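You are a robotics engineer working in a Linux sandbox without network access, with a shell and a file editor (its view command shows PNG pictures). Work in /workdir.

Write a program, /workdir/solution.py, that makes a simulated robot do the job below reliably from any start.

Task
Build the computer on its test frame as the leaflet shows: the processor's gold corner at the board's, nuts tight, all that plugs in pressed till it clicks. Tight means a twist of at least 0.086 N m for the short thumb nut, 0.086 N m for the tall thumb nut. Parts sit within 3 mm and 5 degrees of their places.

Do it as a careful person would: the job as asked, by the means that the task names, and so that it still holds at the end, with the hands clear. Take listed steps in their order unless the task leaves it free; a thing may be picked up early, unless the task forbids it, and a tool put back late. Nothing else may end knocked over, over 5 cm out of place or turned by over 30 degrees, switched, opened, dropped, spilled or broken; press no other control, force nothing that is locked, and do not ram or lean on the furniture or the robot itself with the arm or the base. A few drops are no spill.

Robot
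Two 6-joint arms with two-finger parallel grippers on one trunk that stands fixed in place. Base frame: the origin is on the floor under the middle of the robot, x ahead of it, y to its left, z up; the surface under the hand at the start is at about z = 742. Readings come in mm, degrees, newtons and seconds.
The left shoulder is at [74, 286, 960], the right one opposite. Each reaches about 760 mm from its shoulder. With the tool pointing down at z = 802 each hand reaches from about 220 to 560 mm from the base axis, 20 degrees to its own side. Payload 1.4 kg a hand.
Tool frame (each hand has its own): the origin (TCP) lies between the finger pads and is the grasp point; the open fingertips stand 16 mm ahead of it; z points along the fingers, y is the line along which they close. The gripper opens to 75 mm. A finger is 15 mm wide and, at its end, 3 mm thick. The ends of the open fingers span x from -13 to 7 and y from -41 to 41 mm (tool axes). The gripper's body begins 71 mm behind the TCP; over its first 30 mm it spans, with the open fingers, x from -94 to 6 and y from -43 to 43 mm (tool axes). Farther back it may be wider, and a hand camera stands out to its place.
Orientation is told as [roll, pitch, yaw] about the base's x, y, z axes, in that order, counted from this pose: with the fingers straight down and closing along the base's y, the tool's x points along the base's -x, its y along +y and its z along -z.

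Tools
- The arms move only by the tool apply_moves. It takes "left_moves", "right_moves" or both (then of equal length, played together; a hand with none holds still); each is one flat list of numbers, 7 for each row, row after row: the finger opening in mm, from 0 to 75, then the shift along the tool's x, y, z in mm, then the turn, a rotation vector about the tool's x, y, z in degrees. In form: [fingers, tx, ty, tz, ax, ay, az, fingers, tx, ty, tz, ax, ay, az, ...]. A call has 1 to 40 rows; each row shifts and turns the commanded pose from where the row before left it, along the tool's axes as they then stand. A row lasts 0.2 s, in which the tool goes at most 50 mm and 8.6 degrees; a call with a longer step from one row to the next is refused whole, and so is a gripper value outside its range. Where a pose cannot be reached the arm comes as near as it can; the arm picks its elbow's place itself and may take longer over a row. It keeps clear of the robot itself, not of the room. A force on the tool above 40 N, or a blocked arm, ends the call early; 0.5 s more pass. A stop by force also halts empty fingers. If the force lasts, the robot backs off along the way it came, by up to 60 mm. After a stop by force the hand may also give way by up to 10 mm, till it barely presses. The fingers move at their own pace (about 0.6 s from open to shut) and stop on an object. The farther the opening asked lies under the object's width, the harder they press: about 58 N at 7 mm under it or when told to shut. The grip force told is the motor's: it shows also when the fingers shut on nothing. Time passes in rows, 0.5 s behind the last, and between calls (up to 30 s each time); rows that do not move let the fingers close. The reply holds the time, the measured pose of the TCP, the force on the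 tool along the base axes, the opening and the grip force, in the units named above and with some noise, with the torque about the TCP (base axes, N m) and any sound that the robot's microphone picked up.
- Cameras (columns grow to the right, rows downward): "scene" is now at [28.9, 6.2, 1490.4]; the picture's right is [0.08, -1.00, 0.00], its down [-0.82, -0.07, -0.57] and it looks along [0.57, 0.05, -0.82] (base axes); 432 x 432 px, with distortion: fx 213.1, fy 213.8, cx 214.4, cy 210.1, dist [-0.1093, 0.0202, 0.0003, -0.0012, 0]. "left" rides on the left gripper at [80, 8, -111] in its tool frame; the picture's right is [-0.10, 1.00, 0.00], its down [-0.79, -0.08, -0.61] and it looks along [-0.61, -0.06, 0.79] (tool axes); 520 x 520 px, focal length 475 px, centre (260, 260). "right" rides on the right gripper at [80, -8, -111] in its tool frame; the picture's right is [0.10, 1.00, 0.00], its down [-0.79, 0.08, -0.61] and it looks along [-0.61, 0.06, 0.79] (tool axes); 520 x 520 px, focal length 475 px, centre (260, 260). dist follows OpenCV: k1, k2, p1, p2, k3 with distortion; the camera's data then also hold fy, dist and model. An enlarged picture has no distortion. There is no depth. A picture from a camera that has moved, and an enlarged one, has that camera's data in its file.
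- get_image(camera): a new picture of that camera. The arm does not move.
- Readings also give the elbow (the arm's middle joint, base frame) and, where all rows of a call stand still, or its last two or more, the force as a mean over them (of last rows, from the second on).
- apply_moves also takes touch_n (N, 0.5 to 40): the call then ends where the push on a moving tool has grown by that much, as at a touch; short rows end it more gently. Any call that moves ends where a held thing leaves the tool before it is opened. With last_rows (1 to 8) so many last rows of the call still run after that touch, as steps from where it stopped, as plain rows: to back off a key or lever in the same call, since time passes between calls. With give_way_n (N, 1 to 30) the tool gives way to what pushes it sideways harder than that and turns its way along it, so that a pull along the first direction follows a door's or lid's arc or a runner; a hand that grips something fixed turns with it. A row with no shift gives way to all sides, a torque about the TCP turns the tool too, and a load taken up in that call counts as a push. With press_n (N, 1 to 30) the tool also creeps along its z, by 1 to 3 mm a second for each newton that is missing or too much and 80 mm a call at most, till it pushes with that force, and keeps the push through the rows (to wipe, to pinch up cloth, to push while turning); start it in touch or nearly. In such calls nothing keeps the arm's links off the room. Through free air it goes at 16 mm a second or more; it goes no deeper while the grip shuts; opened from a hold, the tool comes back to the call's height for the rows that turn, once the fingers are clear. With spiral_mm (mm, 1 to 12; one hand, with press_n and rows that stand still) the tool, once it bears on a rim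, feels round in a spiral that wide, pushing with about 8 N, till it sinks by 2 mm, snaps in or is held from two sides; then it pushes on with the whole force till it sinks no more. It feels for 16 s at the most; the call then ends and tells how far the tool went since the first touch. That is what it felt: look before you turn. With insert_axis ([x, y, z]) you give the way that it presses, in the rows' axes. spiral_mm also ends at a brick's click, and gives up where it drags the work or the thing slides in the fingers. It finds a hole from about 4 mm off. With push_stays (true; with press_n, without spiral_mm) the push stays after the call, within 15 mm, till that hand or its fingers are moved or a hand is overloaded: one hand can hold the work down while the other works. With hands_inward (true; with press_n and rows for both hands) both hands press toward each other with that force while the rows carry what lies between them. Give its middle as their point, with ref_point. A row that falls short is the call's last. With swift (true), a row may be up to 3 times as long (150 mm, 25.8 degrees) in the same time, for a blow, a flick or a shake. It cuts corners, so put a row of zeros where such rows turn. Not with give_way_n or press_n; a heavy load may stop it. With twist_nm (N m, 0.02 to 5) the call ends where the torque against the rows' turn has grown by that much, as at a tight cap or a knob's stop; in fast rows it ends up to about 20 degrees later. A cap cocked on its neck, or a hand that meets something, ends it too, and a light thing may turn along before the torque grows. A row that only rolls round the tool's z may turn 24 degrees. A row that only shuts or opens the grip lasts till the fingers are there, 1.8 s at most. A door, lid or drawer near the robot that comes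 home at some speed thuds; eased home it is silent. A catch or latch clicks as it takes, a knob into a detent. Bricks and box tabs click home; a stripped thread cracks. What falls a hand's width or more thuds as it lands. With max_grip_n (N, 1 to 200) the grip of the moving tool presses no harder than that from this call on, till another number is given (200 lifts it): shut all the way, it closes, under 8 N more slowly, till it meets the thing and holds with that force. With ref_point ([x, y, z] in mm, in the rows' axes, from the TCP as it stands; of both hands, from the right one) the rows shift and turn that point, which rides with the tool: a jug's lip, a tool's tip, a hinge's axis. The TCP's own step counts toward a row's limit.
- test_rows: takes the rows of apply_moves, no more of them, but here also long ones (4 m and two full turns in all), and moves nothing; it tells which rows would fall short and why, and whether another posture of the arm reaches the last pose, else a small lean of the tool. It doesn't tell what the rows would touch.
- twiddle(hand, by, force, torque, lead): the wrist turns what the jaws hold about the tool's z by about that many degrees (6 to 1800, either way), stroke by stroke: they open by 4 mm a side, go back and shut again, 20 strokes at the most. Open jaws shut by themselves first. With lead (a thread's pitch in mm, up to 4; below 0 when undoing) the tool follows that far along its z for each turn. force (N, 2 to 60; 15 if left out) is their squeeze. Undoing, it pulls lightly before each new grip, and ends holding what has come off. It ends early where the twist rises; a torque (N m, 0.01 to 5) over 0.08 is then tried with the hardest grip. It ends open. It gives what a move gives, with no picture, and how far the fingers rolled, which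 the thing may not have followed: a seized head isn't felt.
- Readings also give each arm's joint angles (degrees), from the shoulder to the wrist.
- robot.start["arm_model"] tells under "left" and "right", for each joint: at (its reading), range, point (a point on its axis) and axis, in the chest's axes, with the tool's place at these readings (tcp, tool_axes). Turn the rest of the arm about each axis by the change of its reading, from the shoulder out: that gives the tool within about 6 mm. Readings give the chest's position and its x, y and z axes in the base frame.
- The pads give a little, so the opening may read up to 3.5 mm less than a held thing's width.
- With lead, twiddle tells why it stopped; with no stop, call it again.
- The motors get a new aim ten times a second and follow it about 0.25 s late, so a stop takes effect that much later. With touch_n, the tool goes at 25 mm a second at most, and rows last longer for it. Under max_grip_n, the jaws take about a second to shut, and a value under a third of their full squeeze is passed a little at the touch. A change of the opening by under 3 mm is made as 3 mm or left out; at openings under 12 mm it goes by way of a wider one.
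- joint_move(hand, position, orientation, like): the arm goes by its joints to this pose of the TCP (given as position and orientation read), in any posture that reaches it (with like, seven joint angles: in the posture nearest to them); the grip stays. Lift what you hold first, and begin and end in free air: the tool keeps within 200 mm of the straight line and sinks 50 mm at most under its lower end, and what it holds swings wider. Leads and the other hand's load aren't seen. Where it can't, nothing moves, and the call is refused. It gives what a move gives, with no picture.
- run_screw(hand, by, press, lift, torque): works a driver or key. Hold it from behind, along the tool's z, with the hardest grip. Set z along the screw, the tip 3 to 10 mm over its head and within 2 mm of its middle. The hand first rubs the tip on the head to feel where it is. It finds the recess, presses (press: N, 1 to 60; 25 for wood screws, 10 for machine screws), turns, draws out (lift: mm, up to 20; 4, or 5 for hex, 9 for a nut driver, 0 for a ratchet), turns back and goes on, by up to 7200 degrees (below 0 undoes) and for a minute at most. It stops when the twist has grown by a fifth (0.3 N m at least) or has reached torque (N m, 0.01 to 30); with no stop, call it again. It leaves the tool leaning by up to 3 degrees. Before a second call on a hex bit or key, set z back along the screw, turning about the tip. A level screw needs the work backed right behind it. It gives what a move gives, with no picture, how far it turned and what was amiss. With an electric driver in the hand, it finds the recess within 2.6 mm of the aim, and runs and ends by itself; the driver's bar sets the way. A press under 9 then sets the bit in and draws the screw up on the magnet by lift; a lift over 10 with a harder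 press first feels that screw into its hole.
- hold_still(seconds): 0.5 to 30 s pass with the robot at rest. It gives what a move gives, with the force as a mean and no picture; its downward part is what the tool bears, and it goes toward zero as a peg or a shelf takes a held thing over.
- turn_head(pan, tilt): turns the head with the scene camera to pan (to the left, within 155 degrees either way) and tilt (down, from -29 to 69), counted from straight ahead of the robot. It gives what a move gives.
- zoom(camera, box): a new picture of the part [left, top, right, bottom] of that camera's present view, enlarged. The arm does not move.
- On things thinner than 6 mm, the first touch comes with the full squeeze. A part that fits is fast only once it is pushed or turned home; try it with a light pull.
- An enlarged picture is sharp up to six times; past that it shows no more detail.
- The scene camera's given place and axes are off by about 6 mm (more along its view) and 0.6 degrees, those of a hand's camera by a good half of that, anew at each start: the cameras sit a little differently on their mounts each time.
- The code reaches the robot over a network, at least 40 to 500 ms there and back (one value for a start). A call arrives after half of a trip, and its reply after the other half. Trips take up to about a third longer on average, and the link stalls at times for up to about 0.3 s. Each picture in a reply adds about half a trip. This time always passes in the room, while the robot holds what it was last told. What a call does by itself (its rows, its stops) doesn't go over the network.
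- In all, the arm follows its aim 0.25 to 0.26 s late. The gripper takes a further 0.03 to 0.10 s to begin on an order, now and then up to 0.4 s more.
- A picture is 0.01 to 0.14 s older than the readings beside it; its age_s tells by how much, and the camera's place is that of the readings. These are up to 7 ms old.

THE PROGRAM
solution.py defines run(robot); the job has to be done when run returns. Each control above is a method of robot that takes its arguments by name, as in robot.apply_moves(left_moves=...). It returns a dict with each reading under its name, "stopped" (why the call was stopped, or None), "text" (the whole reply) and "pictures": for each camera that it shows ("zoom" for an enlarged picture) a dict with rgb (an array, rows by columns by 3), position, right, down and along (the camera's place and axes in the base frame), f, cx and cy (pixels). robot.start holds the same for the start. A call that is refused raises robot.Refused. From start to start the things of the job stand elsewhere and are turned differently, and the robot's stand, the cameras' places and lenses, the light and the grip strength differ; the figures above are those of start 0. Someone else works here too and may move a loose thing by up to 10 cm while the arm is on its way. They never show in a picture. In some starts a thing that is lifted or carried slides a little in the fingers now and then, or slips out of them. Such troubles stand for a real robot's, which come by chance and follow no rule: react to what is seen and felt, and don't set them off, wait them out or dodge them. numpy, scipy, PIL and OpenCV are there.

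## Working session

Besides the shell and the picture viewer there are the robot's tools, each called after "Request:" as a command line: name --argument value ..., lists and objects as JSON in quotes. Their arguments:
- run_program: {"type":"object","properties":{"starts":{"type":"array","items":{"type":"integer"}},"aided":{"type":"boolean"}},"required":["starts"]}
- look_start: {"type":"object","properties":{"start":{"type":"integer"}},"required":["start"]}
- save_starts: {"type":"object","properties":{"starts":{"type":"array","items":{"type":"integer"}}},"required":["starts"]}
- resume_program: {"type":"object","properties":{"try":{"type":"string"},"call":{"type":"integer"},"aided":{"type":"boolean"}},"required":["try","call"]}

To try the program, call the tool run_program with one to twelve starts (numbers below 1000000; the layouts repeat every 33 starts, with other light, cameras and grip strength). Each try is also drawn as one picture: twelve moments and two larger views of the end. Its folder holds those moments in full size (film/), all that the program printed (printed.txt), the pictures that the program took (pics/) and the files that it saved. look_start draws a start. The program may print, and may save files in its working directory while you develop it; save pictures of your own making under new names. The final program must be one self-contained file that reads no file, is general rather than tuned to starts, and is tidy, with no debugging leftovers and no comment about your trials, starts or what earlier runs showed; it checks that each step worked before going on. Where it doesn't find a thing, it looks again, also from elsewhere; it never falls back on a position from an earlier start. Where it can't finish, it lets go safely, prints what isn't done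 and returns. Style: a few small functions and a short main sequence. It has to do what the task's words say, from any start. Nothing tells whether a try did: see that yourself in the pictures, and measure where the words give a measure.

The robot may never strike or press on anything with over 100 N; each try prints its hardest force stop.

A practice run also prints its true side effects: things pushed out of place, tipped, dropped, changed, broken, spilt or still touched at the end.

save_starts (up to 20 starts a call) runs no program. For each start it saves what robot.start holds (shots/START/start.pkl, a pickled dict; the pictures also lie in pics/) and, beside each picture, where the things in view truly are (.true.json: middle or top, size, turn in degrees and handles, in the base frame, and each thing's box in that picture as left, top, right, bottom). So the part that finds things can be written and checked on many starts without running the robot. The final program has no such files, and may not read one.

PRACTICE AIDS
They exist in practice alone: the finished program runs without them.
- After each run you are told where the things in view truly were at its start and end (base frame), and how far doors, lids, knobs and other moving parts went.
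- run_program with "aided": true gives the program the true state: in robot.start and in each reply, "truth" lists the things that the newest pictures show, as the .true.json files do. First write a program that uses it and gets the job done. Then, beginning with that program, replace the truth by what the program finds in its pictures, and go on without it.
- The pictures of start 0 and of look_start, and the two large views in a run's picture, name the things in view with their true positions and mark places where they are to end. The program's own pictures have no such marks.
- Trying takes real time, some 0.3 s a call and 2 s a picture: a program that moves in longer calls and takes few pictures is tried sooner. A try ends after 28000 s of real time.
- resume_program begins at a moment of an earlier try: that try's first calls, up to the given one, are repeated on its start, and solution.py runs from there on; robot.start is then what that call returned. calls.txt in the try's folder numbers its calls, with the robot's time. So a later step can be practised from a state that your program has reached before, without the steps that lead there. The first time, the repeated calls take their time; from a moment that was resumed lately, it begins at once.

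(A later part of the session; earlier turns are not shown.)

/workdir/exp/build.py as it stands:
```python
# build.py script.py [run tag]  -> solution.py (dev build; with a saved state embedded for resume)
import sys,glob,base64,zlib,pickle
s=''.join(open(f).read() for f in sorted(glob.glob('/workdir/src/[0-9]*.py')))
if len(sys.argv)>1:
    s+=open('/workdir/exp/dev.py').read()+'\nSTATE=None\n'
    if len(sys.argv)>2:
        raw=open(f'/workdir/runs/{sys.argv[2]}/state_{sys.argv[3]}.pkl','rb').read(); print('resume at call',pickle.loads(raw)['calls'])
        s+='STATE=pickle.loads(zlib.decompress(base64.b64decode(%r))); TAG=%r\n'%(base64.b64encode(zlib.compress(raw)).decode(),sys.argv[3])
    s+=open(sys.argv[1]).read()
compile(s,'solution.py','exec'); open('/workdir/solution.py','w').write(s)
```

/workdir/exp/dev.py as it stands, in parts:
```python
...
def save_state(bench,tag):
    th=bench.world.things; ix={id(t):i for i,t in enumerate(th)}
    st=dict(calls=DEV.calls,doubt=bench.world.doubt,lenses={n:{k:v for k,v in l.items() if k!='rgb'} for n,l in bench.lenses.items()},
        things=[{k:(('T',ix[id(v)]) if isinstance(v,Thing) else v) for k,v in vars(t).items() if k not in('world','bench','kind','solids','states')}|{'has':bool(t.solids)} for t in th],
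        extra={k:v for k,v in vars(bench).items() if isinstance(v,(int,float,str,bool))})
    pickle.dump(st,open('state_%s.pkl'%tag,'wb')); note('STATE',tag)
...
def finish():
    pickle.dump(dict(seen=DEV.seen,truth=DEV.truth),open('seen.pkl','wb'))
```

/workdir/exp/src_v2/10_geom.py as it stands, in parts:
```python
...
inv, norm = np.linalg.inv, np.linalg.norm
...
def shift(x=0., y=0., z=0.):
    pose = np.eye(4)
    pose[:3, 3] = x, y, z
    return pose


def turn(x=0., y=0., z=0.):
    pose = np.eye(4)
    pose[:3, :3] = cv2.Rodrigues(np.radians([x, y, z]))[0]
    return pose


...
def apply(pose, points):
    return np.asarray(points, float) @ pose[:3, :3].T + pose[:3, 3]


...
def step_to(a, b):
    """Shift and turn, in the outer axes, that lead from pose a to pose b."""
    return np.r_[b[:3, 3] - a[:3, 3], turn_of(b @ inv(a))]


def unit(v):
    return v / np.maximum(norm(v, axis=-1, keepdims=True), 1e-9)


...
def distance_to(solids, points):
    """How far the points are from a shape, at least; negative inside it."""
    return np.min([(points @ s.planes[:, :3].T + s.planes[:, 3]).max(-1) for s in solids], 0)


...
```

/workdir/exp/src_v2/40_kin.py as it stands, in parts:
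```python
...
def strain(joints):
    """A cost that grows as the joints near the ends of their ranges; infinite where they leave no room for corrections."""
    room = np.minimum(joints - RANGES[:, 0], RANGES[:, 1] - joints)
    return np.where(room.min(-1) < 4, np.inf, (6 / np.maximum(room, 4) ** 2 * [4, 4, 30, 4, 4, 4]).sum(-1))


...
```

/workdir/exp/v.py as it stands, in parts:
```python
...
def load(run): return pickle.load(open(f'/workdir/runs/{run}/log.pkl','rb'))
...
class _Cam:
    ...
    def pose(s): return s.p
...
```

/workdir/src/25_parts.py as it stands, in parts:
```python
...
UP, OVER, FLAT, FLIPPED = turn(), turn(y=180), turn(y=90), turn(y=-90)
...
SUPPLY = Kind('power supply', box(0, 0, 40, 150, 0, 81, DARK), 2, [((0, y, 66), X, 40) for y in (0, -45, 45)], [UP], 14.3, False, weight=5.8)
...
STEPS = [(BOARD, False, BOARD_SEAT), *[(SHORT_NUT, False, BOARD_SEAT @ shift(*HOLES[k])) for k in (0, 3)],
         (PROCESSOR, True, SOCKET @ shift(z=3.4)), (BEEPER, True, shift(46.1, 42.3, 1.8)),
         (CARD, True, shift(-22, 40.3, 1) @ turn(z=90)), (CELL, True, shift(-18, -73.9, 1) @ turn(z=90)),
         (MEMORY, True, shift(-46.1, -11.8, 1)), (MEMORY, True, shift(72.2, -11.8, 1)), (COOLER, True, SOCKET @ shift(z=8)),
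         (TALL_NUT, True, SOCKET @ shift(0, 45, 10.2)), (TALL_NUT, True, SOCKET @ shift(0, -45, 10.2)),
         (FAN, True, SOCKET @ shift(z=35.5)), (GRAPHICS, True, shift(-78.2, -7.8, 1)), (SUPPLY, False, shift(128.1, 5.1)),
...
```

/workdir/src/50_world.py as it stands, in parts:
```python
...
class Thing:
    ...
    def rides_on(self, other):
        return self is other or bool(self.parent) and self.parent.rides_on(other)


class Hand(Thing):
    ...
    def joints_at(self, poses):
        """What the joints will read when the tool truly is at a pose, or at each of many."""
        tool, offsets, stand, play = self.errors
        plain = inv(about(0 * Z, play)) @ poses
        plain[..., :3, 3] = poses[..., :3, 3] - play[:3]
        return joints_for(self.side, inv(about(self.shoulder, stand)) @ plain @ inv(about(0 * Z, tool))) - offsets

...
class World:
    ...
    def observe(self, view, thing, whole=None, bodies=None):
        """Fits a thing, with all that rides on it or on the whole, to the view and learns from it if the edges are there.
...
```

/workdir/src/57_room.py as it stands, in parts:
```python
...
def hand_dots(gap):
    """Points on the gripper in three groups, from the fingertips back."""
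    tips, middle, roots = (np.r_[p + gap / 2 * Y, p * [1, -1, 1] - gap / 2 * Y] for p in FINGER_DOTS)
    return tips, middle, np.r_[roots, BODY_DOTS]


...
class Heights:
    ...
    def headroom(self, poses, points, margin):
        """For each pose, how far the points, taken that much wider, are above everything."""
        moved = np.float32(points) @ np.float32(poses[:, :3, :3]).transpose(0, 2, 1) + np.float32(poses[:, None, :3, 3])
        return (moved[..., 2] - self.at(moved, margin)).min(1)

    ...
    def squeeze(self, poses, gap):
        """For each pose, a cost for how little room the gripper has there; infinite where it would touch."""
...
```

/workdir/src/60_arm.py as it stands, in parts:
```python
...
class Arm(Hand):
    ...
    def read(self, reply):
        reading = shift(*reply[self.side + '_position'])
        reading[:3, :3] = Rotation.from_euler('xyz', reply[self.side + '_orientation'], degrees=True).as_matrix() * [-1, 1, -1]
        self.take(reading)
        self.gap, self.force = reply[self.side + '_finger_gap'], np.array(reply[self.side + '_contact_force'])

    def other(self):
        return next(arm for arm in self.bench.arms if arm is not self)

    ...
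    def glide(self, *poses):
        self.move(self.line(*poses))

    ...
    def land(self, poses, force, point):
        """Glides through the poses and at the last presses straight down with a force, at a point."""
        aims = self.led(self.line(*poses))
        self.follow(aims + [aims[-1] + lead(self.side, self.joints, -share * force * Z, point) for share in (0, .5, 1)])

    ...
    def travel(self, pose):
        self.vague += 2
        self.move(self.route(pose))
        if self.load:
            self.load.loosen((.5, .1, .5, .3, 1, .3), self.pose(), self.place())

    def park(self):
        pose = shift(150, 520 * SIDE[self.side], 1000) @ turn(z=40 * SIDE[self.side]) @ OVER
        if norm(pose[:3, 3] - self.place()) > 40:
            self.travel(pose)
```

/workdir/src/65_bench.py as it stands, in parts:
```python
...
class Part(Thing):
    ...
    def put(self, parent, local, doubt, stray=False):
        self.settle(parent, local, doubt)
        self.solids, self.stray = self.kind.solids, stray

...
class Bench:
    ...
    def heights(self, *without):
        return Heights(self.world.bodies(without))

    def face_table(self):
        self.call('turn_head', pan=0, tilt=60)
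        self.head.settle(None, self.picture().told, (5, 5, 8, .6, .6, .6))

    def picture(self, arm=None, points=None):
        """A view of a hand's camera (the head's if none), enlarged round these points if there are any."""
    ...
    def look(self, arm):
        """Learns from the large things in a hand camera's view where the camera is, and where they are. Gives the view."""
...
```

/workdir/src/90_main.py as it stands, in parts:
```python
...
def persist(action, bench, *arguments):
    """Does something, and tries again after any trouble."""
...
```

```bash
cd /workdir; cat > exp/r6.py <<'E'
TRIES=3
def probe(bench,psu,mode,depths):
    """lower the hand on the PSU's long top edge"""
    P=psu.pose(); heights=bench.heights(psu,*bench.arms); best=None
    tilt=turn(y=-65) if mode=='x' else turn(x=78)
    for arm in bench.arms:
        for s in (1,-1):
            for flip in ((0,) if mode=='x' else (0,180)):
                R=(turn(y=-65)@OVER if mode=='x' else turn(y=-78)@turn(z=90+flip)@OVER)
                for yaw in (0,180):
                  for yy in (0,-35,35):
                    Q=P@turn(z=yaw)@R
                    if mode=='x' and Q[2,0]<0: Q=Q@turn(z=180)
                    out=-unit(Q[:3,2]*[1,1,0]); edge=apply(P,[0,yy,81])+20*out
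                    poses=[]
                    for d in depths:
                        pts=np.concatenate(hand_dots(20)); pts=pts[abs(pts[:,2]-d)<11]
                        local=np.array([pts[:,0].min(),0,d]) if mode=='x' else np.array([-15,-np.sign(Q[2,1])*abs(pts[:,1]).max(),d])
                        T=Q.copy(); T[:3,3]=edge-Q[:3,:3]@local; poses.append(T)
                    poses=np.array(poses); room=bench.heights(*bench.arms).headroom(poses,np.concatenate(hand_dots(20)),0)
                    poses[:,2,3]-=room
                    cost=np.maximum(strain(arm.joints_at(poses)),strain(arm.joints_at(shift(z=35)@poses)))+heights.squeeze(shift(z=-8)@poses,20)
                    score=np.minimum(cost,8).sum()
                    if best is None or score<best[0]: best=score,arm,poses,cost,edge
    score,arm,poses,cost,edge=best
    note('probe',mode,arm.side,cost)
    arm.other().park(); arm.opening=20; first=True
    for T,c,d in zip(poses,cost,depths):
        if c>5: continue
        if first: arm.travel(shift(z=30)@T); first=False
        else: arm.glide(shift(z=30)@arm.pose(),shift(z=30)@T)
        bench.look(arm); bench.world.observe(bench.picture(arm),psu,bench.frame)
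        arm.land([shift(z=15)@T,shift(z=5)@T,shift(z=-4)@T],3,edge)
        LOG.append(dict(mode=mode,side=arm.side,d=d,tool=arm.pose(),psu=psu.pose(),gap=arm.gap,force=arm.force,goal=T)); note('probed',mode,d,step_to(T,arm.pose()),arm.force)
        pickle.dump(LOG,open('probe.pkl','wb'))
    arm.glide(shift(z=50)@arm.pose())
LOG=[]
def run(robot):
    try:
        bench=Bench(robot); bench.face_table(); persist(survey,bench); save_state(bench,'s'); persist(calibrate,bench,bench.arms); save_state(bench,'c')
        persist(bring_frame_near,bench); save_state(bench,'0')
        kind,_,seat=STEPS[14]; psu=next(p for p in bench.parts if p.kind is kind); note('STEP',14,'psu')
        persist(mount,bench,psu,bench.frame,seat); finish()
        probe(bench,psu,'x',[12,6,0,-6,-12,-19,-26,-33,-40,-47,-54,-61,-68,-80,-95])
        probe(bench,psu,'y',[12,4,-4,-12,-21,-30,-40,-50,-60,-72,-85])
        persist(stand_down,bench)
    except Exception:
        print(traceback.format_exc()[-400:])
    finish()
E
cat > /tmp/at.py <<'E'
src=open('exp/r6.py').read().split('def run')[0]
exec(src)
psu=part; psu.put(b.frame,seat,(1,)*6)
for p in b.parts:
    if p is not psu and p.rides_on(b.frame): p.solids=None
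def note(*a): print(*a)
probe(b,psu,'x',[12,6,0,-6,-12,-19,-26,-33,-40,-47,-54,-61,-68,-80,-95]); probe(b,psu,'y',[12,4,-4,-12,-21,-30,-40,-50,-60,-72,-85]); print(OUT); os.remove('probe.pkl')
E
AT=14 python exp/t_fake.py 3 2>&1 | grep -v probed | tail; AT=14 python exp/t_fake.py 0 2>&1 | grep -v probed | tail
```

```text
probe x right [0.5  0.44 0.4  0.37 0.36 0.27 0.26 0.25 0.23 0.24 0.24 0.25 0.26 0.25 0.27]
probe y left [0.24 0.24 0.23 0.24 0.24 0.32 0.31 0.29 0.28 0.2  0.2 ]
['H[-170.   36.]', '|0', '|1', '|2', '|3', '|4', '|5', '|6', '|7', '|8', '|9', '|10', '|11', '|12', '|13', '|14']
probe x right [0.49 0.44 0.34 0.4  0.41 0.43 0.46 0.57 0.83  inf  inf  inf  inf  inf  inf]
probe y left [0.23 0.23 0.23 0.24 0.27 0.33 0.32 0.3  0.28 0.21 0.21]
['H[-20.  24.]', '|0', '|1', '|2', '|3', '|4', '|5', '|6', '|7', '|8', '|9', '|10', '|11', '|12', '|13', '|14']
```

```bash
cd /workdir; python exp/build.py exp/r6.py
```

```text
(no output)
```

Request:
run_program --starts '[12,13,14,15,16,17,18,19]' --aided true

```text
start 12: the program ran to its end; ended at 270 s after 143 calls; force stops 0; side effects: none; picture: runs/024_start12/film.png
truly, at the start (base frame, mm): test frame middle [484.0, 10.0, 758.0], turned 0.0 degrees; main board middle [569.0, 239.0, 779.0], turned -91.0 degrees; processor middle [338.0, 189.0, 758.0], turned -1.0 degrees; finned cooler middle [281.0, -229.0, 759.0], turned -3.0 degrees; power supply middle [523.0, -371.0, 788.0], turned 102.0 degrees; short thumb nut middle [371.0, 371.0, 750.0], turned -178.0 degrees; tall thumb nut middle [425.0, 358.0, 748.0], turned -89.0 degrees; memory module middle [495.0, -222.0, 766.0], turned -91.0 degrees; solid state drive middle [640.0, -225.0, 798.0], turned -91.0 degrees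; aerial middle [653.0, -331.0, 802.0], turned -91.0 degrees; short thumb nut middle [282.0, 330.0, 750.0], turned -90.0 degrees; tall thumb nut middle [418.0, 204.0, 755.0], turned -66.0 degrees; memory module middle [495.0, -264.0, 766.0], turned -91.0 degrees; solid state drive middle [639.0, -270.0, 798.0], turned -91.0 degrees; graphics card middle [494.0, -312.0, 782.0], turned -91.0 degrees; cooler fan middle [458.0, -150.0, 749.0], turned 92.0 degrees
truly, at the end (base frame, mm): test frame middle [420.0, 26.0, 758.0], turned 0.0 degrees; main board middle [569.0, 239.0, 779.0], turned -91.0 degrees; processor middle [338.0, 189.0, 758.0], turned -1.0 degrees; finned cooler middle [281.0, -229.0, 759.0], turned -3.0 degrees; power supply middle [546.0, 31.0, 790.0], turned 180.0 degrees; short thumb nut middle [371.0, 371.0, 750.0], turned -178.0 degrees; tall thumb nut middle [425.0, 358.0, 748.0], turned -89.0 degrees; memory module middle [495.0, -222.0, 766.0], turned -91.0 degrees; solid state drive middle [640.0, -225.0, 798.0], turned -91.0 degrees; aerial middle [653.0, -331.0, 802.0], turned -91.0 degrees; short thumb nut middle [282.0, 330.0, 750.0], turned -90.0 degrees; tall thumb nut middle [415.0, 203.0, 754.0], turned -142.0 degrees; memory module middle [495.0, -264.0, 766.0], turned -91.0 degrees; solid state drive middle [639.0, -270.0, 798.0], turned -91.0 degrees; aerial middle [652.0, -386.0, 802.0], turned -91.0 degrees; graphics card middle [494.0, -312.0, 782.0], turned -91.0 degrees

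start 13: the program ran to its end; ended at 320 s after 144 calls; force stops 0; side effects: none; picture: runs/024_start13/film.png
truly, at the start (base frame, mm): test frame middle [431.0, -15.0, 758.0], turned 2.0 degrees; main board middle [510.0, 252.0, 779.0], turned -90.0 degrees; processor middle [280.0, 197.0, 758.0], turned 0.0 degrees; finned cooler middle [269.0, -246.0, 765.0], turned -94.0 degrees; power supply middle [440.0, -404.0, 788.0], turned -90.0 degrees; short thumb nut middle [224.0, 353.0, 750.0], turned -101.0 degrees; tall thumb nut middle [373.0, 377.0, 748.0], turned 111.0 degrees; memory module middle [425.0, -242.0, 766.0], turned -90.0 degrees; solid state drive middle [570.0, -243.0, 798.0], turned -90.0 degrees; aerial middle [585.0, -348.0, 802.0], turned -90.0 degrees; short thumb nut middle [234.0, 231.0, 750.0], turned 49.0 degrees; tall thumb nut middle [374.0, 268.0, 755.0], turned 86.0 degrees; memory module middle [425.0, -284.0, 766.0], turned -90.0 degrees; solid state drive middle [570.0, -288.0, 798.0], turned -90.0 degrees; graphics card middle [425.0, -331.0, 782.0], turned -90.0 degrees; cooler fan middle [446.0, -184.0, 749.0], turned 72.0 degrees
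truly, at the end (base frame, mm): test frame middle [415.0, 18.0, 758.0], turned 1.0 degrees; main board middle [510.0, 252.0, 779.0], turned -90.0 degrees; processor middle [280.0, 197.0, 758.0], turned 0.0 degrees; finned cooler middle [269.0, -246.0, 765.0], turned -94.0 degrees; power supply middle [541.0, 26.0, 790.0], turned 1.0 degrees; short thumb nut middle [224.0, 353.0, 750.0], turned -101.0 degrees; tall thumb nut middle [373.0, 377.0, 748.0], turned 111.0 degrees; memory module middle [425.0, -242.0, 766.0], turned -90.0 degrees; solid state drive middle [570.0, -242.0, 798.0], turned -90.0 degrees; aerial middle [585.0, -347.0, 802.0], turned -90.0 degrees; short thumb nut middle [234.0, 231.0, 750.0], turned 49.0 degrees; tall thumb nut middle [374.0, 268.0, 755.0], turned 86.0 degrees; memory module middle [425.0, -284.0, 766.0], turned -90.0 degrees; solid state drive middle [570.0, -287.0, 798.0], turned -90.0 degrees; aerial middle [585.0, -402.0, 802.0], turned -90.0 degrees; graphics card middle [425.0, -331.0, 782.0], turned -90.0 degrees

start 14: the program ran to its end; ended at 225 s after 111 calls; force stops 0; side effects: none; picture: runs/024_start14/film.png
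truly, at the start (base frame, mm): test frame middle [528.0, -42.0, 758.0], turned -180.0 degrees; main board middle [584.0, 281.0, 779.0], turned -86.0 degrees; processor middle [358.0, 211.0, 758.0], turned 4.0 degrees; finned cooler middle [387.0, -238.0, 765.0], turned 0.0 degrees; power supply middle [540.0, -354.0, 788.0], turned -90.0 degrees; short thumb nut middle [325.0, 360.0, 756.0], turned -52.0 degrees; tall thumb nut middle [455.0, 348.0, 769.0], turned -86.0 degrees; memory module middle [525.0, -192.0, 766.0], turned -90.0 degrees; solid state drive middle [670.0, -193.0, 798.0], turned -90.0 degrees; aerial middle [685.0, -298.0, 802.0], turned -90.0 degrees; short thumb nut middle [336.0, 315.0, 756.0], turned 162.0 degrees; tall thumb nut middle [467.0, 259.0, 755.0], turned 142.0 degrees; memory module middle [525.0, -234.0, 766.0], turned -90.0 degrees; solid state drive middle [670.0, -238.0, 798.0], turned -90.0 degrees; aerial middle [685.0, -353.0, 802.0], turned -90.0 degrees; graphics card middle [525.0, -281.0, 782.0], turned -90.0 degrees
truly, at the end (base frame, mm): test frame middle [375.0, -57.0, 756.0], turned 179.0 degrees; main board middle [584.0, 281.0, 779.0], turned -86.0 degrees; processor middle [358.0, 211.0, 758.0], turned 4.0 degrees; finned cooler middle [387.0, -238.0, 765.0], turned 0.0 degrees; power supply middle [247.0, -61.0, 785.0], turned 0.0 degrees; tall thumb nut middle [455.0, 348.0, 769.0], turned -86.0 degrees; memory module middle [525.0, -192.0, 766.0], turned -90.0 degrees; solid state drive middle [670.0, -193.0, 798.0], turned -90.0 degrees; aerial middle [685.0, -298.0, 802.0], turned -90.0 degrees; tall thumb nut middle [467.0, 259.0, 755.0], turned 142.0 degrees; memory module middle [525.0, -234.0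, 766.0], turned -90.0 degrees; solid state drive middle [670.0, -238.0, 798.0], turned -90.0 degrees; aerial middle [685.0, -353.0, 802.0], turned -90.0 degrees; graphics card middle [525.0, -281.0, 782.0], turned -90.0 degrees; cooler fan middle [370.0, -359.0, 755.0], turned -64.0 degrees; boot stick middle [466.0, 218.0, 773.0], turned -86.0 degrees

start 15: the program ran to its end; ended at 295 s after 167 calls; force stops 0; side effects: none; picture: runs/024_start15/film.png
truly, at the start (base frame, mm): test frame middle [508.0, 56.0, 758.0], turned -8.0 degrees; main board middle [584.0, 315.0, 779.0], turned -90.0 degrees; processor middle [354.0, 259.0, 758.0], turned 0.0 degrees; finned cooler middle [337.0, -238.0, 765.0], turned 0.0 degrees; power supply middle [496.0, -360.0, 788.0], turned -81.0 degrees; short thumb nut middle [281.0, 331.0, 750.0], turned 169.0 degrees; tall thumb nut middle [433.0, 385.0, 755.0], turned 97.0 degrees; memory module middle [475.0, -192.0, 766.0], turned -90.0 degrees; solid state drive middle [620.0, -193.0, 798.0], turned -90.0 degrees; aerial middle [635.0, -298.0, 802.0], turned -90.0 degrees; short thumb nut middle [377.0, 308.0, 756.0], turned -96.0 degrees; tall thumb nut middle [451.0, 310.0, 755.0], turned 136.0 degrees; memory module middle [475.0, -234.0, 766.0], turned -90.0 degrees; solid state drive middle [620.0, -238.0, 798.0], turned -90.0 degrees; graphics card middle [475.0, -281.0, 782.0], turned -90.0 degrees; cooler fan middle [288.0, -97.0, 749.0], turned 78.0 degrees
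truly, at the end (base frame, mm): test frame middle [441.0, 85.0, 758.0], turned -9.0 degrees; main board middle [584.0, 316.0, 779.0], turned -90.0 degrees; processor middle [354.0, 259.0, 758.0], turned 0.0 degrees; finned cooler middle [337.0, -238.0, 765.0], turned 0.0 degrees; power supply middle [567.0, 71.0, 790.0], turned -9.0 degrees; tall thumb nut middle [430.0, 385.0, 754.0], turned 172.0 degrees; memory module middle [475.0, -192.0, 766.0], turned -90.0 degrees; solid state drive middle [620.0, -193.0, 798.0], turned -90.0 degrees; aerial middle [635.0, -298.0, 802.0], turned -90.0 degrees; tall thumb nut middle [449.0, 308.0, 754.0], turned -148.0 degrees; memory module middle [475.0, -234.0, 766.0], turned -90.0 degrees; solid state drive middle [620.0, -238.0, 798.0], turned -90.0 degrees; aerial middle [635.0, -353.0, 802.0], turned -90.0 degrees; graphics card middle [475.0, -281.0, 782.0], turned -90.0 degrees; cooler fan middle [288.0, -97.0, 749.0], turned 78.0 degrees; clock cell middle [405.0, 386.0, 758.0], turned -90.0 degrees

start 16: the program ran to its end; ended at 230 s after 122 calls; force stops 0; side effects: none; picture: runs/024_start16/film.png
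truly, at the start (base frame, mm): test frame middle [435.0, 15.0, 758.0], turned 160.0 degrees; main board middle [510.0, 302.0, 779.0], turned -90.0 degrees; processor middle [280.0, 247.0, 758.0], turned 0.0 degrees; finned cooler middle [283.0, -257.0, 765.0], turned -106.0 degrees; power supply middle [440.0, -354.0, 788.0], turned -90.0 degrees; short thumb nut middle [231.0, 356.0, 750.0], turned 99.0 degrees; tall thumb nut middle [422.0, 425.0, 748.0], turned 44.0 degrees; memory module middle [425.0, -192.0, 766.0], turned -90.0 degrees; solid state drive middle [570.0, -193.0, 798.0], turned -90.0 degrees; aerial middle [585.0, -298.0, 802.0], turned -90.0 degrees; short thumb nut middle [234.0, 310.0, 750.0], turned 126.0 degrees; tall thumb nut middle [377.0, 287.0, 754.0], turned -168.0 degrees; memory module middle [425.0, -234.0, 766.0], turned -90.0 degrees; solid state drive middle [570.0, -238.0, 798.0], turned -90.0 degrees; aerial middle [585.0, -353.0, 802.0], turned -90.0 degrees; graphics card middle [425.0, -281.0, 782.0], turned -90.0 degrees
truly, at the end (base frame, mm): test frame middle [380.0, -9.0, 758.0], turned 158.0 degrees; main board middle [510.0, 302.0, 779.0], turned -90.0 degrees; processor middle [280.0, 247.0, 758.0], turned 0.0 degrees; finned cooler middle [283.0, -257.0, 765.0], turned -106.0 degrees; power supply middle [262.0, 34.0, 790.0], turned -23.0 degrees; short thumb nut middle [231.0, 356.0, 750.0], turned 99.0 degrees; tall thumb nut middle [422.0, 425.0, 748.0], turned 44.0 degrees; memory module middle [425.0, -192.0, 766.0], turned -90.0 degrees; solid state drive middle [570.0, -192.0, 798.0], turned -90.0 degrees; aerial middle [585.0, -297.0, 802.0], turned -90.0 degrees; short thumb nut middle [234.0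, 310.0, 750.0], turned 126.0 degrees; tall thumb nut middle [377.0, 287.0, 754.0], turned -168.0 degrees; memory module middle [425.0, -234.0, 766.0], turned -90.0 degrees; solid state drive middle [570.0, -237.0, 798.0], turned -90.0 degrees; aerial middle [585.0, -352.0, 802.0], turned -90.0 degrees; graphics card middle [425.0, -281.0, 782.0], turned -90.0 degrees
ion.py", line 1022, in follow
    return self.bench.play({self: self.steps(aims, 2.5 if options.get('swift') else 1)}, expected, **options)
           ~~~~~~~~~~~~~~~^^^^^^^^^^^^^^^^^^^^^^^^^^^^^^^^^^^^^^^^^^^^^^^^^^^^^^^^^^^^^^^^^^^^^^^^^^^^^^^^^^^
  File "solution.py", line 1208, in play
    raise Trouble(reply['stopped'] or 'a pose was out of reach')
<run_path>.Trouble: a pose was out of reach

start 17: the program ran to its end; ended at 364 s after 202 calls; force stops 0; side effects: none; picture: runs/024_start17/film.png
truly, at the start (base frame, mm): test frame middle [570.0, 65.0, 758.0], turned -92.0 degrees; main board middle [610.0, 352.0, 779.0], turned -90.0 degrees; processor middle [380.0, 297.0, 758.0], turned 0.0 degrees; finned cooler middle [385.0, -304.0, 765.0], turned 86.0 degrees; power supply middle [540.0, -304.0, 788.0], turned -90.0 degrees; short thumb nut middle [327.0, 467.0, 750.0], turned -71.0 degrees; tall thumb nut middle [468.0, 457.0, 752.0], turned 90.0 degrees; memory module middle [525.0, -142.0, 766.0], turned -90.0 degrees; solid state drive middle [670.0, -143.0, 798.0], turned -90.0 degrees; aerial middle [685.0, -248.0, 802.0], turned -90.0 degrees; tall thumb nut middle [493.0, 353.0, 754.0], turned 100.0 degrees; memory module middle [525.0, -184.0, 766.0], turned -90.0 degrees; solid state drive middle [670.0, -188.0, 798.0], turned -90.0 degrees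; aerial middle [685.0, -303.0, 802.0], turned -90.0 degrees; graphics card middle [525.0, -231.0, 782.0], turned -90.0 degrees; cooler fan middle [378.0, -23.0, 749.0], turned -136.0 degrees
truly, at the end (base frame, mm): test frame middle [427.0, 88.0, 758.0], turned -90.0 degrees; main board middle [610.0, 352.0, 779.0], turned -90.0 degrees; processor middle [380.0, 297.0, 758.0], turned 0.0 degrees; finned cooler middle [385.0, -304.0, 765.0], turned 86.0 degrees; power supply middle [431.0, -38.0, 790.0], turned -90.0 degrees; short thumb nut middle [327.0, 467.0, 750.0], turned -71.0 degrees; tall thumb nut middle [468.0, 457.0, 752.0], turned 90.0 degrees; memory module middle [525.0, -142.0, 766.0], turned -90.0 degrees; solid state drive middle [670.0, -142.0, 798.0], turned -90.0 degrees; aerial middle [685.0, -247.0, 802.0], turned -90.0 degrees; short thumb nut middle [332.0, 351.0, 750.0], turned 6.0 degrees; tall thumb nut middle [493.0, 353.0, 754.0], turned 100.0 degrees; memory module middle [525.0, -184.0, 766.0], turned -90.0 degrees; solid state drive middle [670.0, -187.0, 798.0], turned -90.0 degrees; aerial middle [685.0, -302.0, 802.0], turned -90.0 degrees; graphics card middle [525.0, -231.0, 782.0], turned -90.0 degrees

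start 18: the program ran to its end; ended at 310 s after 190 calls; force stops 0; side effects: none; picture: runs/024_start18/film.png
truly, at the start (base frame, mm): test frame middle [419.0, -38.0, 758.0], turned -90.0 degrees; main board middle [473.0, 238.0, 779.0], turned -92.0 degrees; processor middle [241.0, 190.0, 758.0], turned -2.0 degrees; finned cooler middle [216.0, -233.0, 765.0], turned 93.0 degrees; power supply middle [388.0, -394.0, 788.0], turned -90.0 degrees; short thumb nut middle [236.0, 370.0, 750.0], turned 91.0 degrees; tall thumb nut middle [341.0, 364.0, 748.0], turned -143.0 degrees; memory module middle [372.0, -233.0, 766.0], turned -90.0 degrees; solid state drive middle [517.0, -232.0, 798.0], turned -90.0 degrees; aerial middle [533.0, -337.0, 802.0], turned -90.0 degrees; tall thumb nut middle [331.0, 278.0, 755.0], turned 88.0 degrees; memory module middle [372.0, -275.0, 766.0], turned -90.0 degrees; solid state drive middle [517.0, -277.0, 798.0], turned -90.0 degrees; aerial middle [533.0, -392.0, 802.0], turned -90.0 degrees; graphics card middle [372.0, -322.0, 782.0], turned -90.0 degrees; cooler fan middle [214.0, -350.0, 755.0], turned 161.0 degrees
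truly, at the end (base frame, mm): test frame middle [373.0, -31.0, 758.0], turned -88.0 degrees; main board middle [473.0, 238.0, 779.0], turned -92.0 degrees; processor middle [241.0, 190.0, 758.0], turned -2.0 degrees; finned cooler middle [216.0, -233.0, 765.0], turned 93.0 degrees; power supply middle [382.0, -157.0, 790.0], turned -89.0 degrees; short thumb nut middle [236.0, 370.0, 750.0], turned 91.0 degrees; tall thumb nut middle [341.0, 364.0, 748.0], turned -143.0 degrees; memory module middle [372.0, -233.0, 766.0], turned -90.0 degrees; solid state drive middle [517.0, -232.0, 798.0], turned -90.0 degrees; aerial middle [533.0, -337.0, 802.0], turned -90.0 degrees; tall thumb nut middle [331.0, 278.0, 755.0], turned 88.0 degrees; memory module middle [372.0, -275.0, 766.0], turned -90.0 degrees; solid state drive middle [517.0, -277.0, 798.0], turned -90.0 degrees; aerial middle [533.0, -392.0, 802.0], turned -90.0 degrees; graphics card middle [372.0, -322.0, 782.0], turned -90.0 degrees; cooler fan middle [214.0, -351.0, 755.0], turned 161.0 degrees

start 19: the program ran to its end; ended at 389 s after 221 calls; force stops 0; side effects: none; picture: runs/024_start19/film.png
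truly, at the start (base frame, mm): test frame middle [543.0, -94.0, 758.0], turned 88.0 degrees; main board middle [576.0, 203.0, 779.0], turned -88.0 degrees; processor middle [348.0, 141.0, 758.0], turned 2.0 degrees; finned cooler middle [312.0, -289.0, 765.0], turned -26.0 degrees; power supply middle [490.0, -454.0, 788.0], turned -90.0 degrees; short thumb nut middle [338.0, 300.0, 752.0], turned 88.0 degrees; tall thumb nut middle [435.0, 314.0, 751.0], turned 153.0 degrees; memory module middle [475.0, -292.0, 766.0], turned -90.0 degrees; solid state drive middle [620.0, -293.0, 798.0], turned -90.0 degrees; aerial middle [635.0, -398.0, 802.0], turned -90.0 degrees; short thumb nut middle [320.0, 60.0, 750.0], turned 122.0 degrees; tall thumb nut middle [451.0, 224.0, 769.0], turned -88.0 degrees; memory module middle [475.0, -334.0, 766.0], turned -90.0 degrees; solid state drive middle [620.0, -338.0, 798.0], turned -90.0 degrees; aerial middle [635.0, -453.0, 802.0], turned -90.0 degrees; graphics card middle [475.0, -381.0, 782.0], turned -90.0 degrees
truly, at the end (base frame, mm): test frame middle [382.0, -63.0, 758.0], turned 86.0 degrees; main board middle [576.0, 204.0, 779.0], turned -88.0 degrees; processor middle [348.0, 142.0, 758.0], turned 2.0 degrees; finned cooler middle [312.0, -289.0, 765.0], turned -26.0 degrees; power supply middle [386.0, 63.0, 790.0], turned -94.0 degrees; tall thumb nut middle [436.0, 314.0, 751.0], turned 153.0 degrees; memory module middle [475.0, -292.0, 766.0], turned -90.0 degrees; solid state drive middle [620.0, -293.0, 798.0], turned -90.0 degrees; aerial middle [635.0, -397.0, 802.0], turned -90.0 degrees; tall thumb nut middle [451.0, 225.0, 769.0], turned -88.0 degrees; memory module middle [475.0, -334.0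, 766.0], turned -90.0 degrees; solid state drive middle [620.0, -337.0, 798.0], turned -90.0 degrees; aerial middle [635.0, -452.0, 802.0], turned -90.0 degrees; graphics card middle [475.0, -381.0, 782.0], turned -90.0 degrees; cooler fan middle [340.0, -447.0, 755.0], turned -90.0 degrees; boot stick middle [456.0, 145.0, 773.0], turned -88.0 degrees
```

```bash
cd /workdir; cat > /tmp/a.py <<'E'
exec(open('exp/off.py').read())
pts={'x':[],'y':[]}
for s in range(12,20):
    f=f'runs/024_start{s}/probe.pkl'
    if not os.path.exists(f): print(s,'none'); continue
    out={'x':[],'y':[]}
    for e in pickle.load(open(f,'rb')):
        T=inv(e['tool'])@e['psu']
        # the edge nearest the wrist
        edges=[apply(T,[[sx*20,yy,81] for yy in np.linspace(-75,75,151)]) for sx in (1,-1)]
        E=min(edges,key=lambda E:E[:,2].mean())
        p=E[abs(E[:,1]).argmin()] if e['mode']=='x' else E[abs(E[:,0]+15).argmin()]
        v=p[0] if e['mode']=='x' else abs(p[1])-e['gap']/2
        W=apply(inv(e['psu'])@e['tool'],np.concatenate(hand_dots(e['gap'])))
        out[e['mode']].append('%.0f:%.1f(%.1f|F%.0f)'%(p[2],v,distance_to(SUPPLY.solids,W).min(),e['force'][2])); pts[e['mode']].append((p[2],v,s))
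    for m in out:
        if out[m]: print(s,m,' '.join(out[m]))
pickle.dump(pts,open('exp/probe_pts.pkl','wb'))
E
python /tmp/a.py; python exp/sum.py 024_start1[2-9] 2>/dev/null | head -0; for s in 12 13 14 15 16 17 18 19; do echo == $s; grep -E "TROUBLE|handles|lag| way " runs/024_start$s/trace.txt | cut -c1-200; done
```

```text
12 y 11:3.0(-1.2|F4) 3:4.8(-1.0|F5) -6:6.2(-1.3|F6) -13:7.6(-1.5|F4) -23:12.6(1.2|F3) -31:15.5(0.4|F5) -41:19.6(1.6|F6) -51:23.6(0.1|F8) -66:27.1(0.6|F6) -72:34.1(-1.1|F4) -85:37.5(-11.8|F1)
13 y 8:3.9(-0.8|F4) 1:4.3(-2.0|F5) -6:5.5(-2.1|F5) -13:7.6(-1.7|F4) -23:12.4(0.6|F6) -32:15.2(-0.1|F5) -42:19.6(1.3|F6) -53:23.9(0.1|F6) -67:27.1(0.3|F6) -72:34.5(-1.5|F-4) -85:37.8(-11.3|F2)
14 y -73:39.2(-1.1|F-4) -84:41.2(-11.4|F1)
15 y 10:2.3(-2.0|F8) 2:4.6(-1.5|F1) -4:5.2(-2.0|F3) -12:7.3(-1.6|F5) -22:10.8(-0.0|F5) -31:13.1(-0.8|F6) -42:19.0(0.7|F4) -51:22.6(0.1|F5) -65:26.1(-0.3|F5) -73:34.3(-1.9|F3) -85:36.4(-12.2|F2)
16 x -52:-82.6(9.0|F12) -60:-94.9(8.2|F13) -66:-98.0(5.0|F11) -76:-103.1(5.6|F10) -89:-108.8(5.8|F9)
17 x 3:-16.2(1.3|F7)
17 y 11:3.3(-0.8|F2) 4:4.6(-1.1|F5) -5:6.5(-1.0|F5) -12:7.6(-1.3|F4) -22:11.4(0.4|F2) -30:15.1(0.0|F4) -40:19.2(1.3|F5) -49:22.7(0.9|F6) -65:26.3(0.1|F7) -71:34.3(-0.9|F0) -84:36.2(-10.4|F4)
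18 x -13:-30.6(1.4|F7) -22:-38.8(1.8|F8) -28:-44.9(0.9|F8) -35:-53.1(2.5|F10) -40:-60.3(3.6|F12) -45:-70.3(6.0|F14) -50:-81.9(10.6|F18) -61:-95.2(7.5|F18) -67:-98.0(4.6|F15) -78:-103.1(5.5|F11)
18 y 10:2.3(-1.9|F6) 2:4.8(-1.3|F2) -6:6.0(-1.7|F4) -13:7.4(-1.9|F4) -23:10.6(-0.3|F4) -32:13.4(-1.5|F5) -42:19.0(0.8|F1) -51:22.6(0.3|F4) -67:27.3(0.4|F2) -71:33.4(-0.6|F-3) -86:37.2(-12.4|F0)
19 x 10:-8.5(-1.5|F6) 2:-13.2(-1.2|F6) -4:-18.8(-1.2|F6) -9:-23.6(-0.3|F8) -14:-28.7(0.1|F3)
19 y 11:1.5(-2.5|F3) 4:2.5(-3.0|F4) -5:4.5(-2.9|F4) -12:5.8(-3.0|F4) -22:9.7(-1.1|F4) -30:12.9(-0.7|F8) -39:17.2(-1.0|F8) -51:22.7(0.3|F6) -65:26.4(0.5|F1) -72:35.4(-1.0|F1) -84:39.3(-11.4|F-2)
== 12
29 t80 handles [-74.  12.   0.] [(np.float64(8.5), array([33.8, 80. , 22.1]), 10), (np.float64(8.5), array([-103.1,  -72.3,   22.2]), 5)]
47 t118   lag [-3.2 -2.5  0. ] [-3.  -3.9  0. ] [-8.4  1.1  0. ] [-8.2  0.4  0. ]
62 t145 way [('right', np.int64(40), array([ -0. , -12.5,  76.5]), 50)] 3.51 [543.   25.6 749.5]
== 13
29 t89 handles [-14.  42.   0.] [(np.float64(14.1), array([78.1, 63.2, 27.9]), 15), (np.float64(8.5), array([-101.7,  -73.7,   22.2]), 5)]
47 t133   lag [2.6 2.5 0. ] [2.9 4.2 0. ] [-1.6  6.5  0. ] [-1.5  7.   0. ]
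62 t167 way [('right', np.int64(40), array([ -0. , -11.5,  77.5]), 45)] 3.16 [536.6  19.9 749.3]
== 14
29 t74 handles [-152.  -12.    0.] [(np.float64(8.5), array([  6.5, -79.2,  20.8]), 25), (np.float64(10.5), array([142.6, 100.1,  22.2]), 5)]
53 t122   lag [6.  1.8 0. ] [13.1  1.   0. ] [-6.8 -0.   0. ] [-4.8 -0.7  0. ]
68 t149 way [('right', np.int64(40), array([ 0. ,  2.8, 82.1]), 10)] 0.84 [244.9 -64.9 748.8]
== 15
53 t122 handles [-74.  30.   0.] [(np.float64(8.5), array([32.4, 80. , 21.7]), 15), (np.float64(8.5), array([-101.7,  -76.5,   21.7]), 15)]
70 t150   lag [-1.7 -1.1  0. ] [-1.2 -3.5  0. ] [-7.2  2.4  0. ] [-7.   1.9  0. ]
85 t178 way [('right', np.int64(40), array([ 0. , 12.5, 76.5]), 50)] 3.23 [568.2  79.4 749.3]
== 16
29 t77 handles [-56. -24.   0.] [(np.float64(14.1), array([ 78.1, -50. ,  28.3]), 0), (np.float64(8.5), array([-113.7,   84.2,   21.7]), 15)]
49 t118   lag [-0.6 -2.   0. ] [7.2 5.  0. ] [-6.7 -3.5  0. ] [-4.9 -1.6  0. ]
65 t150 way [('right', np.int64(40), array([-0. , -1.4, 82.2]), 5)] 0.59 [268.3  40.3 749.3]
== 17
81 t164 handles [-146.   24.    0.] [(np.float64(8.5), array([-101.7,  -72.3,   22.3]), 0), (np.float64(14.1), array([ 78.1, -54.2,  27.6]), 20)]
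101 t201   lag [1.9 1.6 0. ] [ 2.4 -2.9  0. ] [-7.7  2.1  0. ] [-7.5  0.1  0. ]
116 t228 way [('right', np.int64(40), array([ 0. ,  4.2, 81.7]), 15)] 0.89 [433.1 -38.  749.4]
== 18
29 t78 handles [-56.   6.   0.] [(np.float64(10.5), array([-144. ,   97.3,   22.1]), 10), (np.float64(14.1), array([ 78.1, -50. ,  28.3]), 0)]
47 t113   lag [-0.1 -2.9  0. ] [-7.8 -0.3  0. ] [-7.4  0.4  0. ] [-8.8  0.6  0. ]
62 t142 way [('right', np.int64(40), array([-0. , -0. , 82.3]), 1)] 0.57 [ 380.2 -162.3  749.1]
== 19
82 t172 handles [-164.   36.    0.] [(np.float64(10.5), array([144. , 100.1,  22.3]), 0), (np.float64(10.5), array([-144. ,  100.1,   22.3]), 0)]
106 t220   lag [1.7 5.7 0. ] [ 5.5 -1.4  0. ] [-9.3  5.1  0. ] [-7.   1.1  0. ]
121 t246 way [('right', np.int64(40), array([-0. , -4.2, 81.7]), 15)] 1.01 [381.8  58.4 749.2]
```

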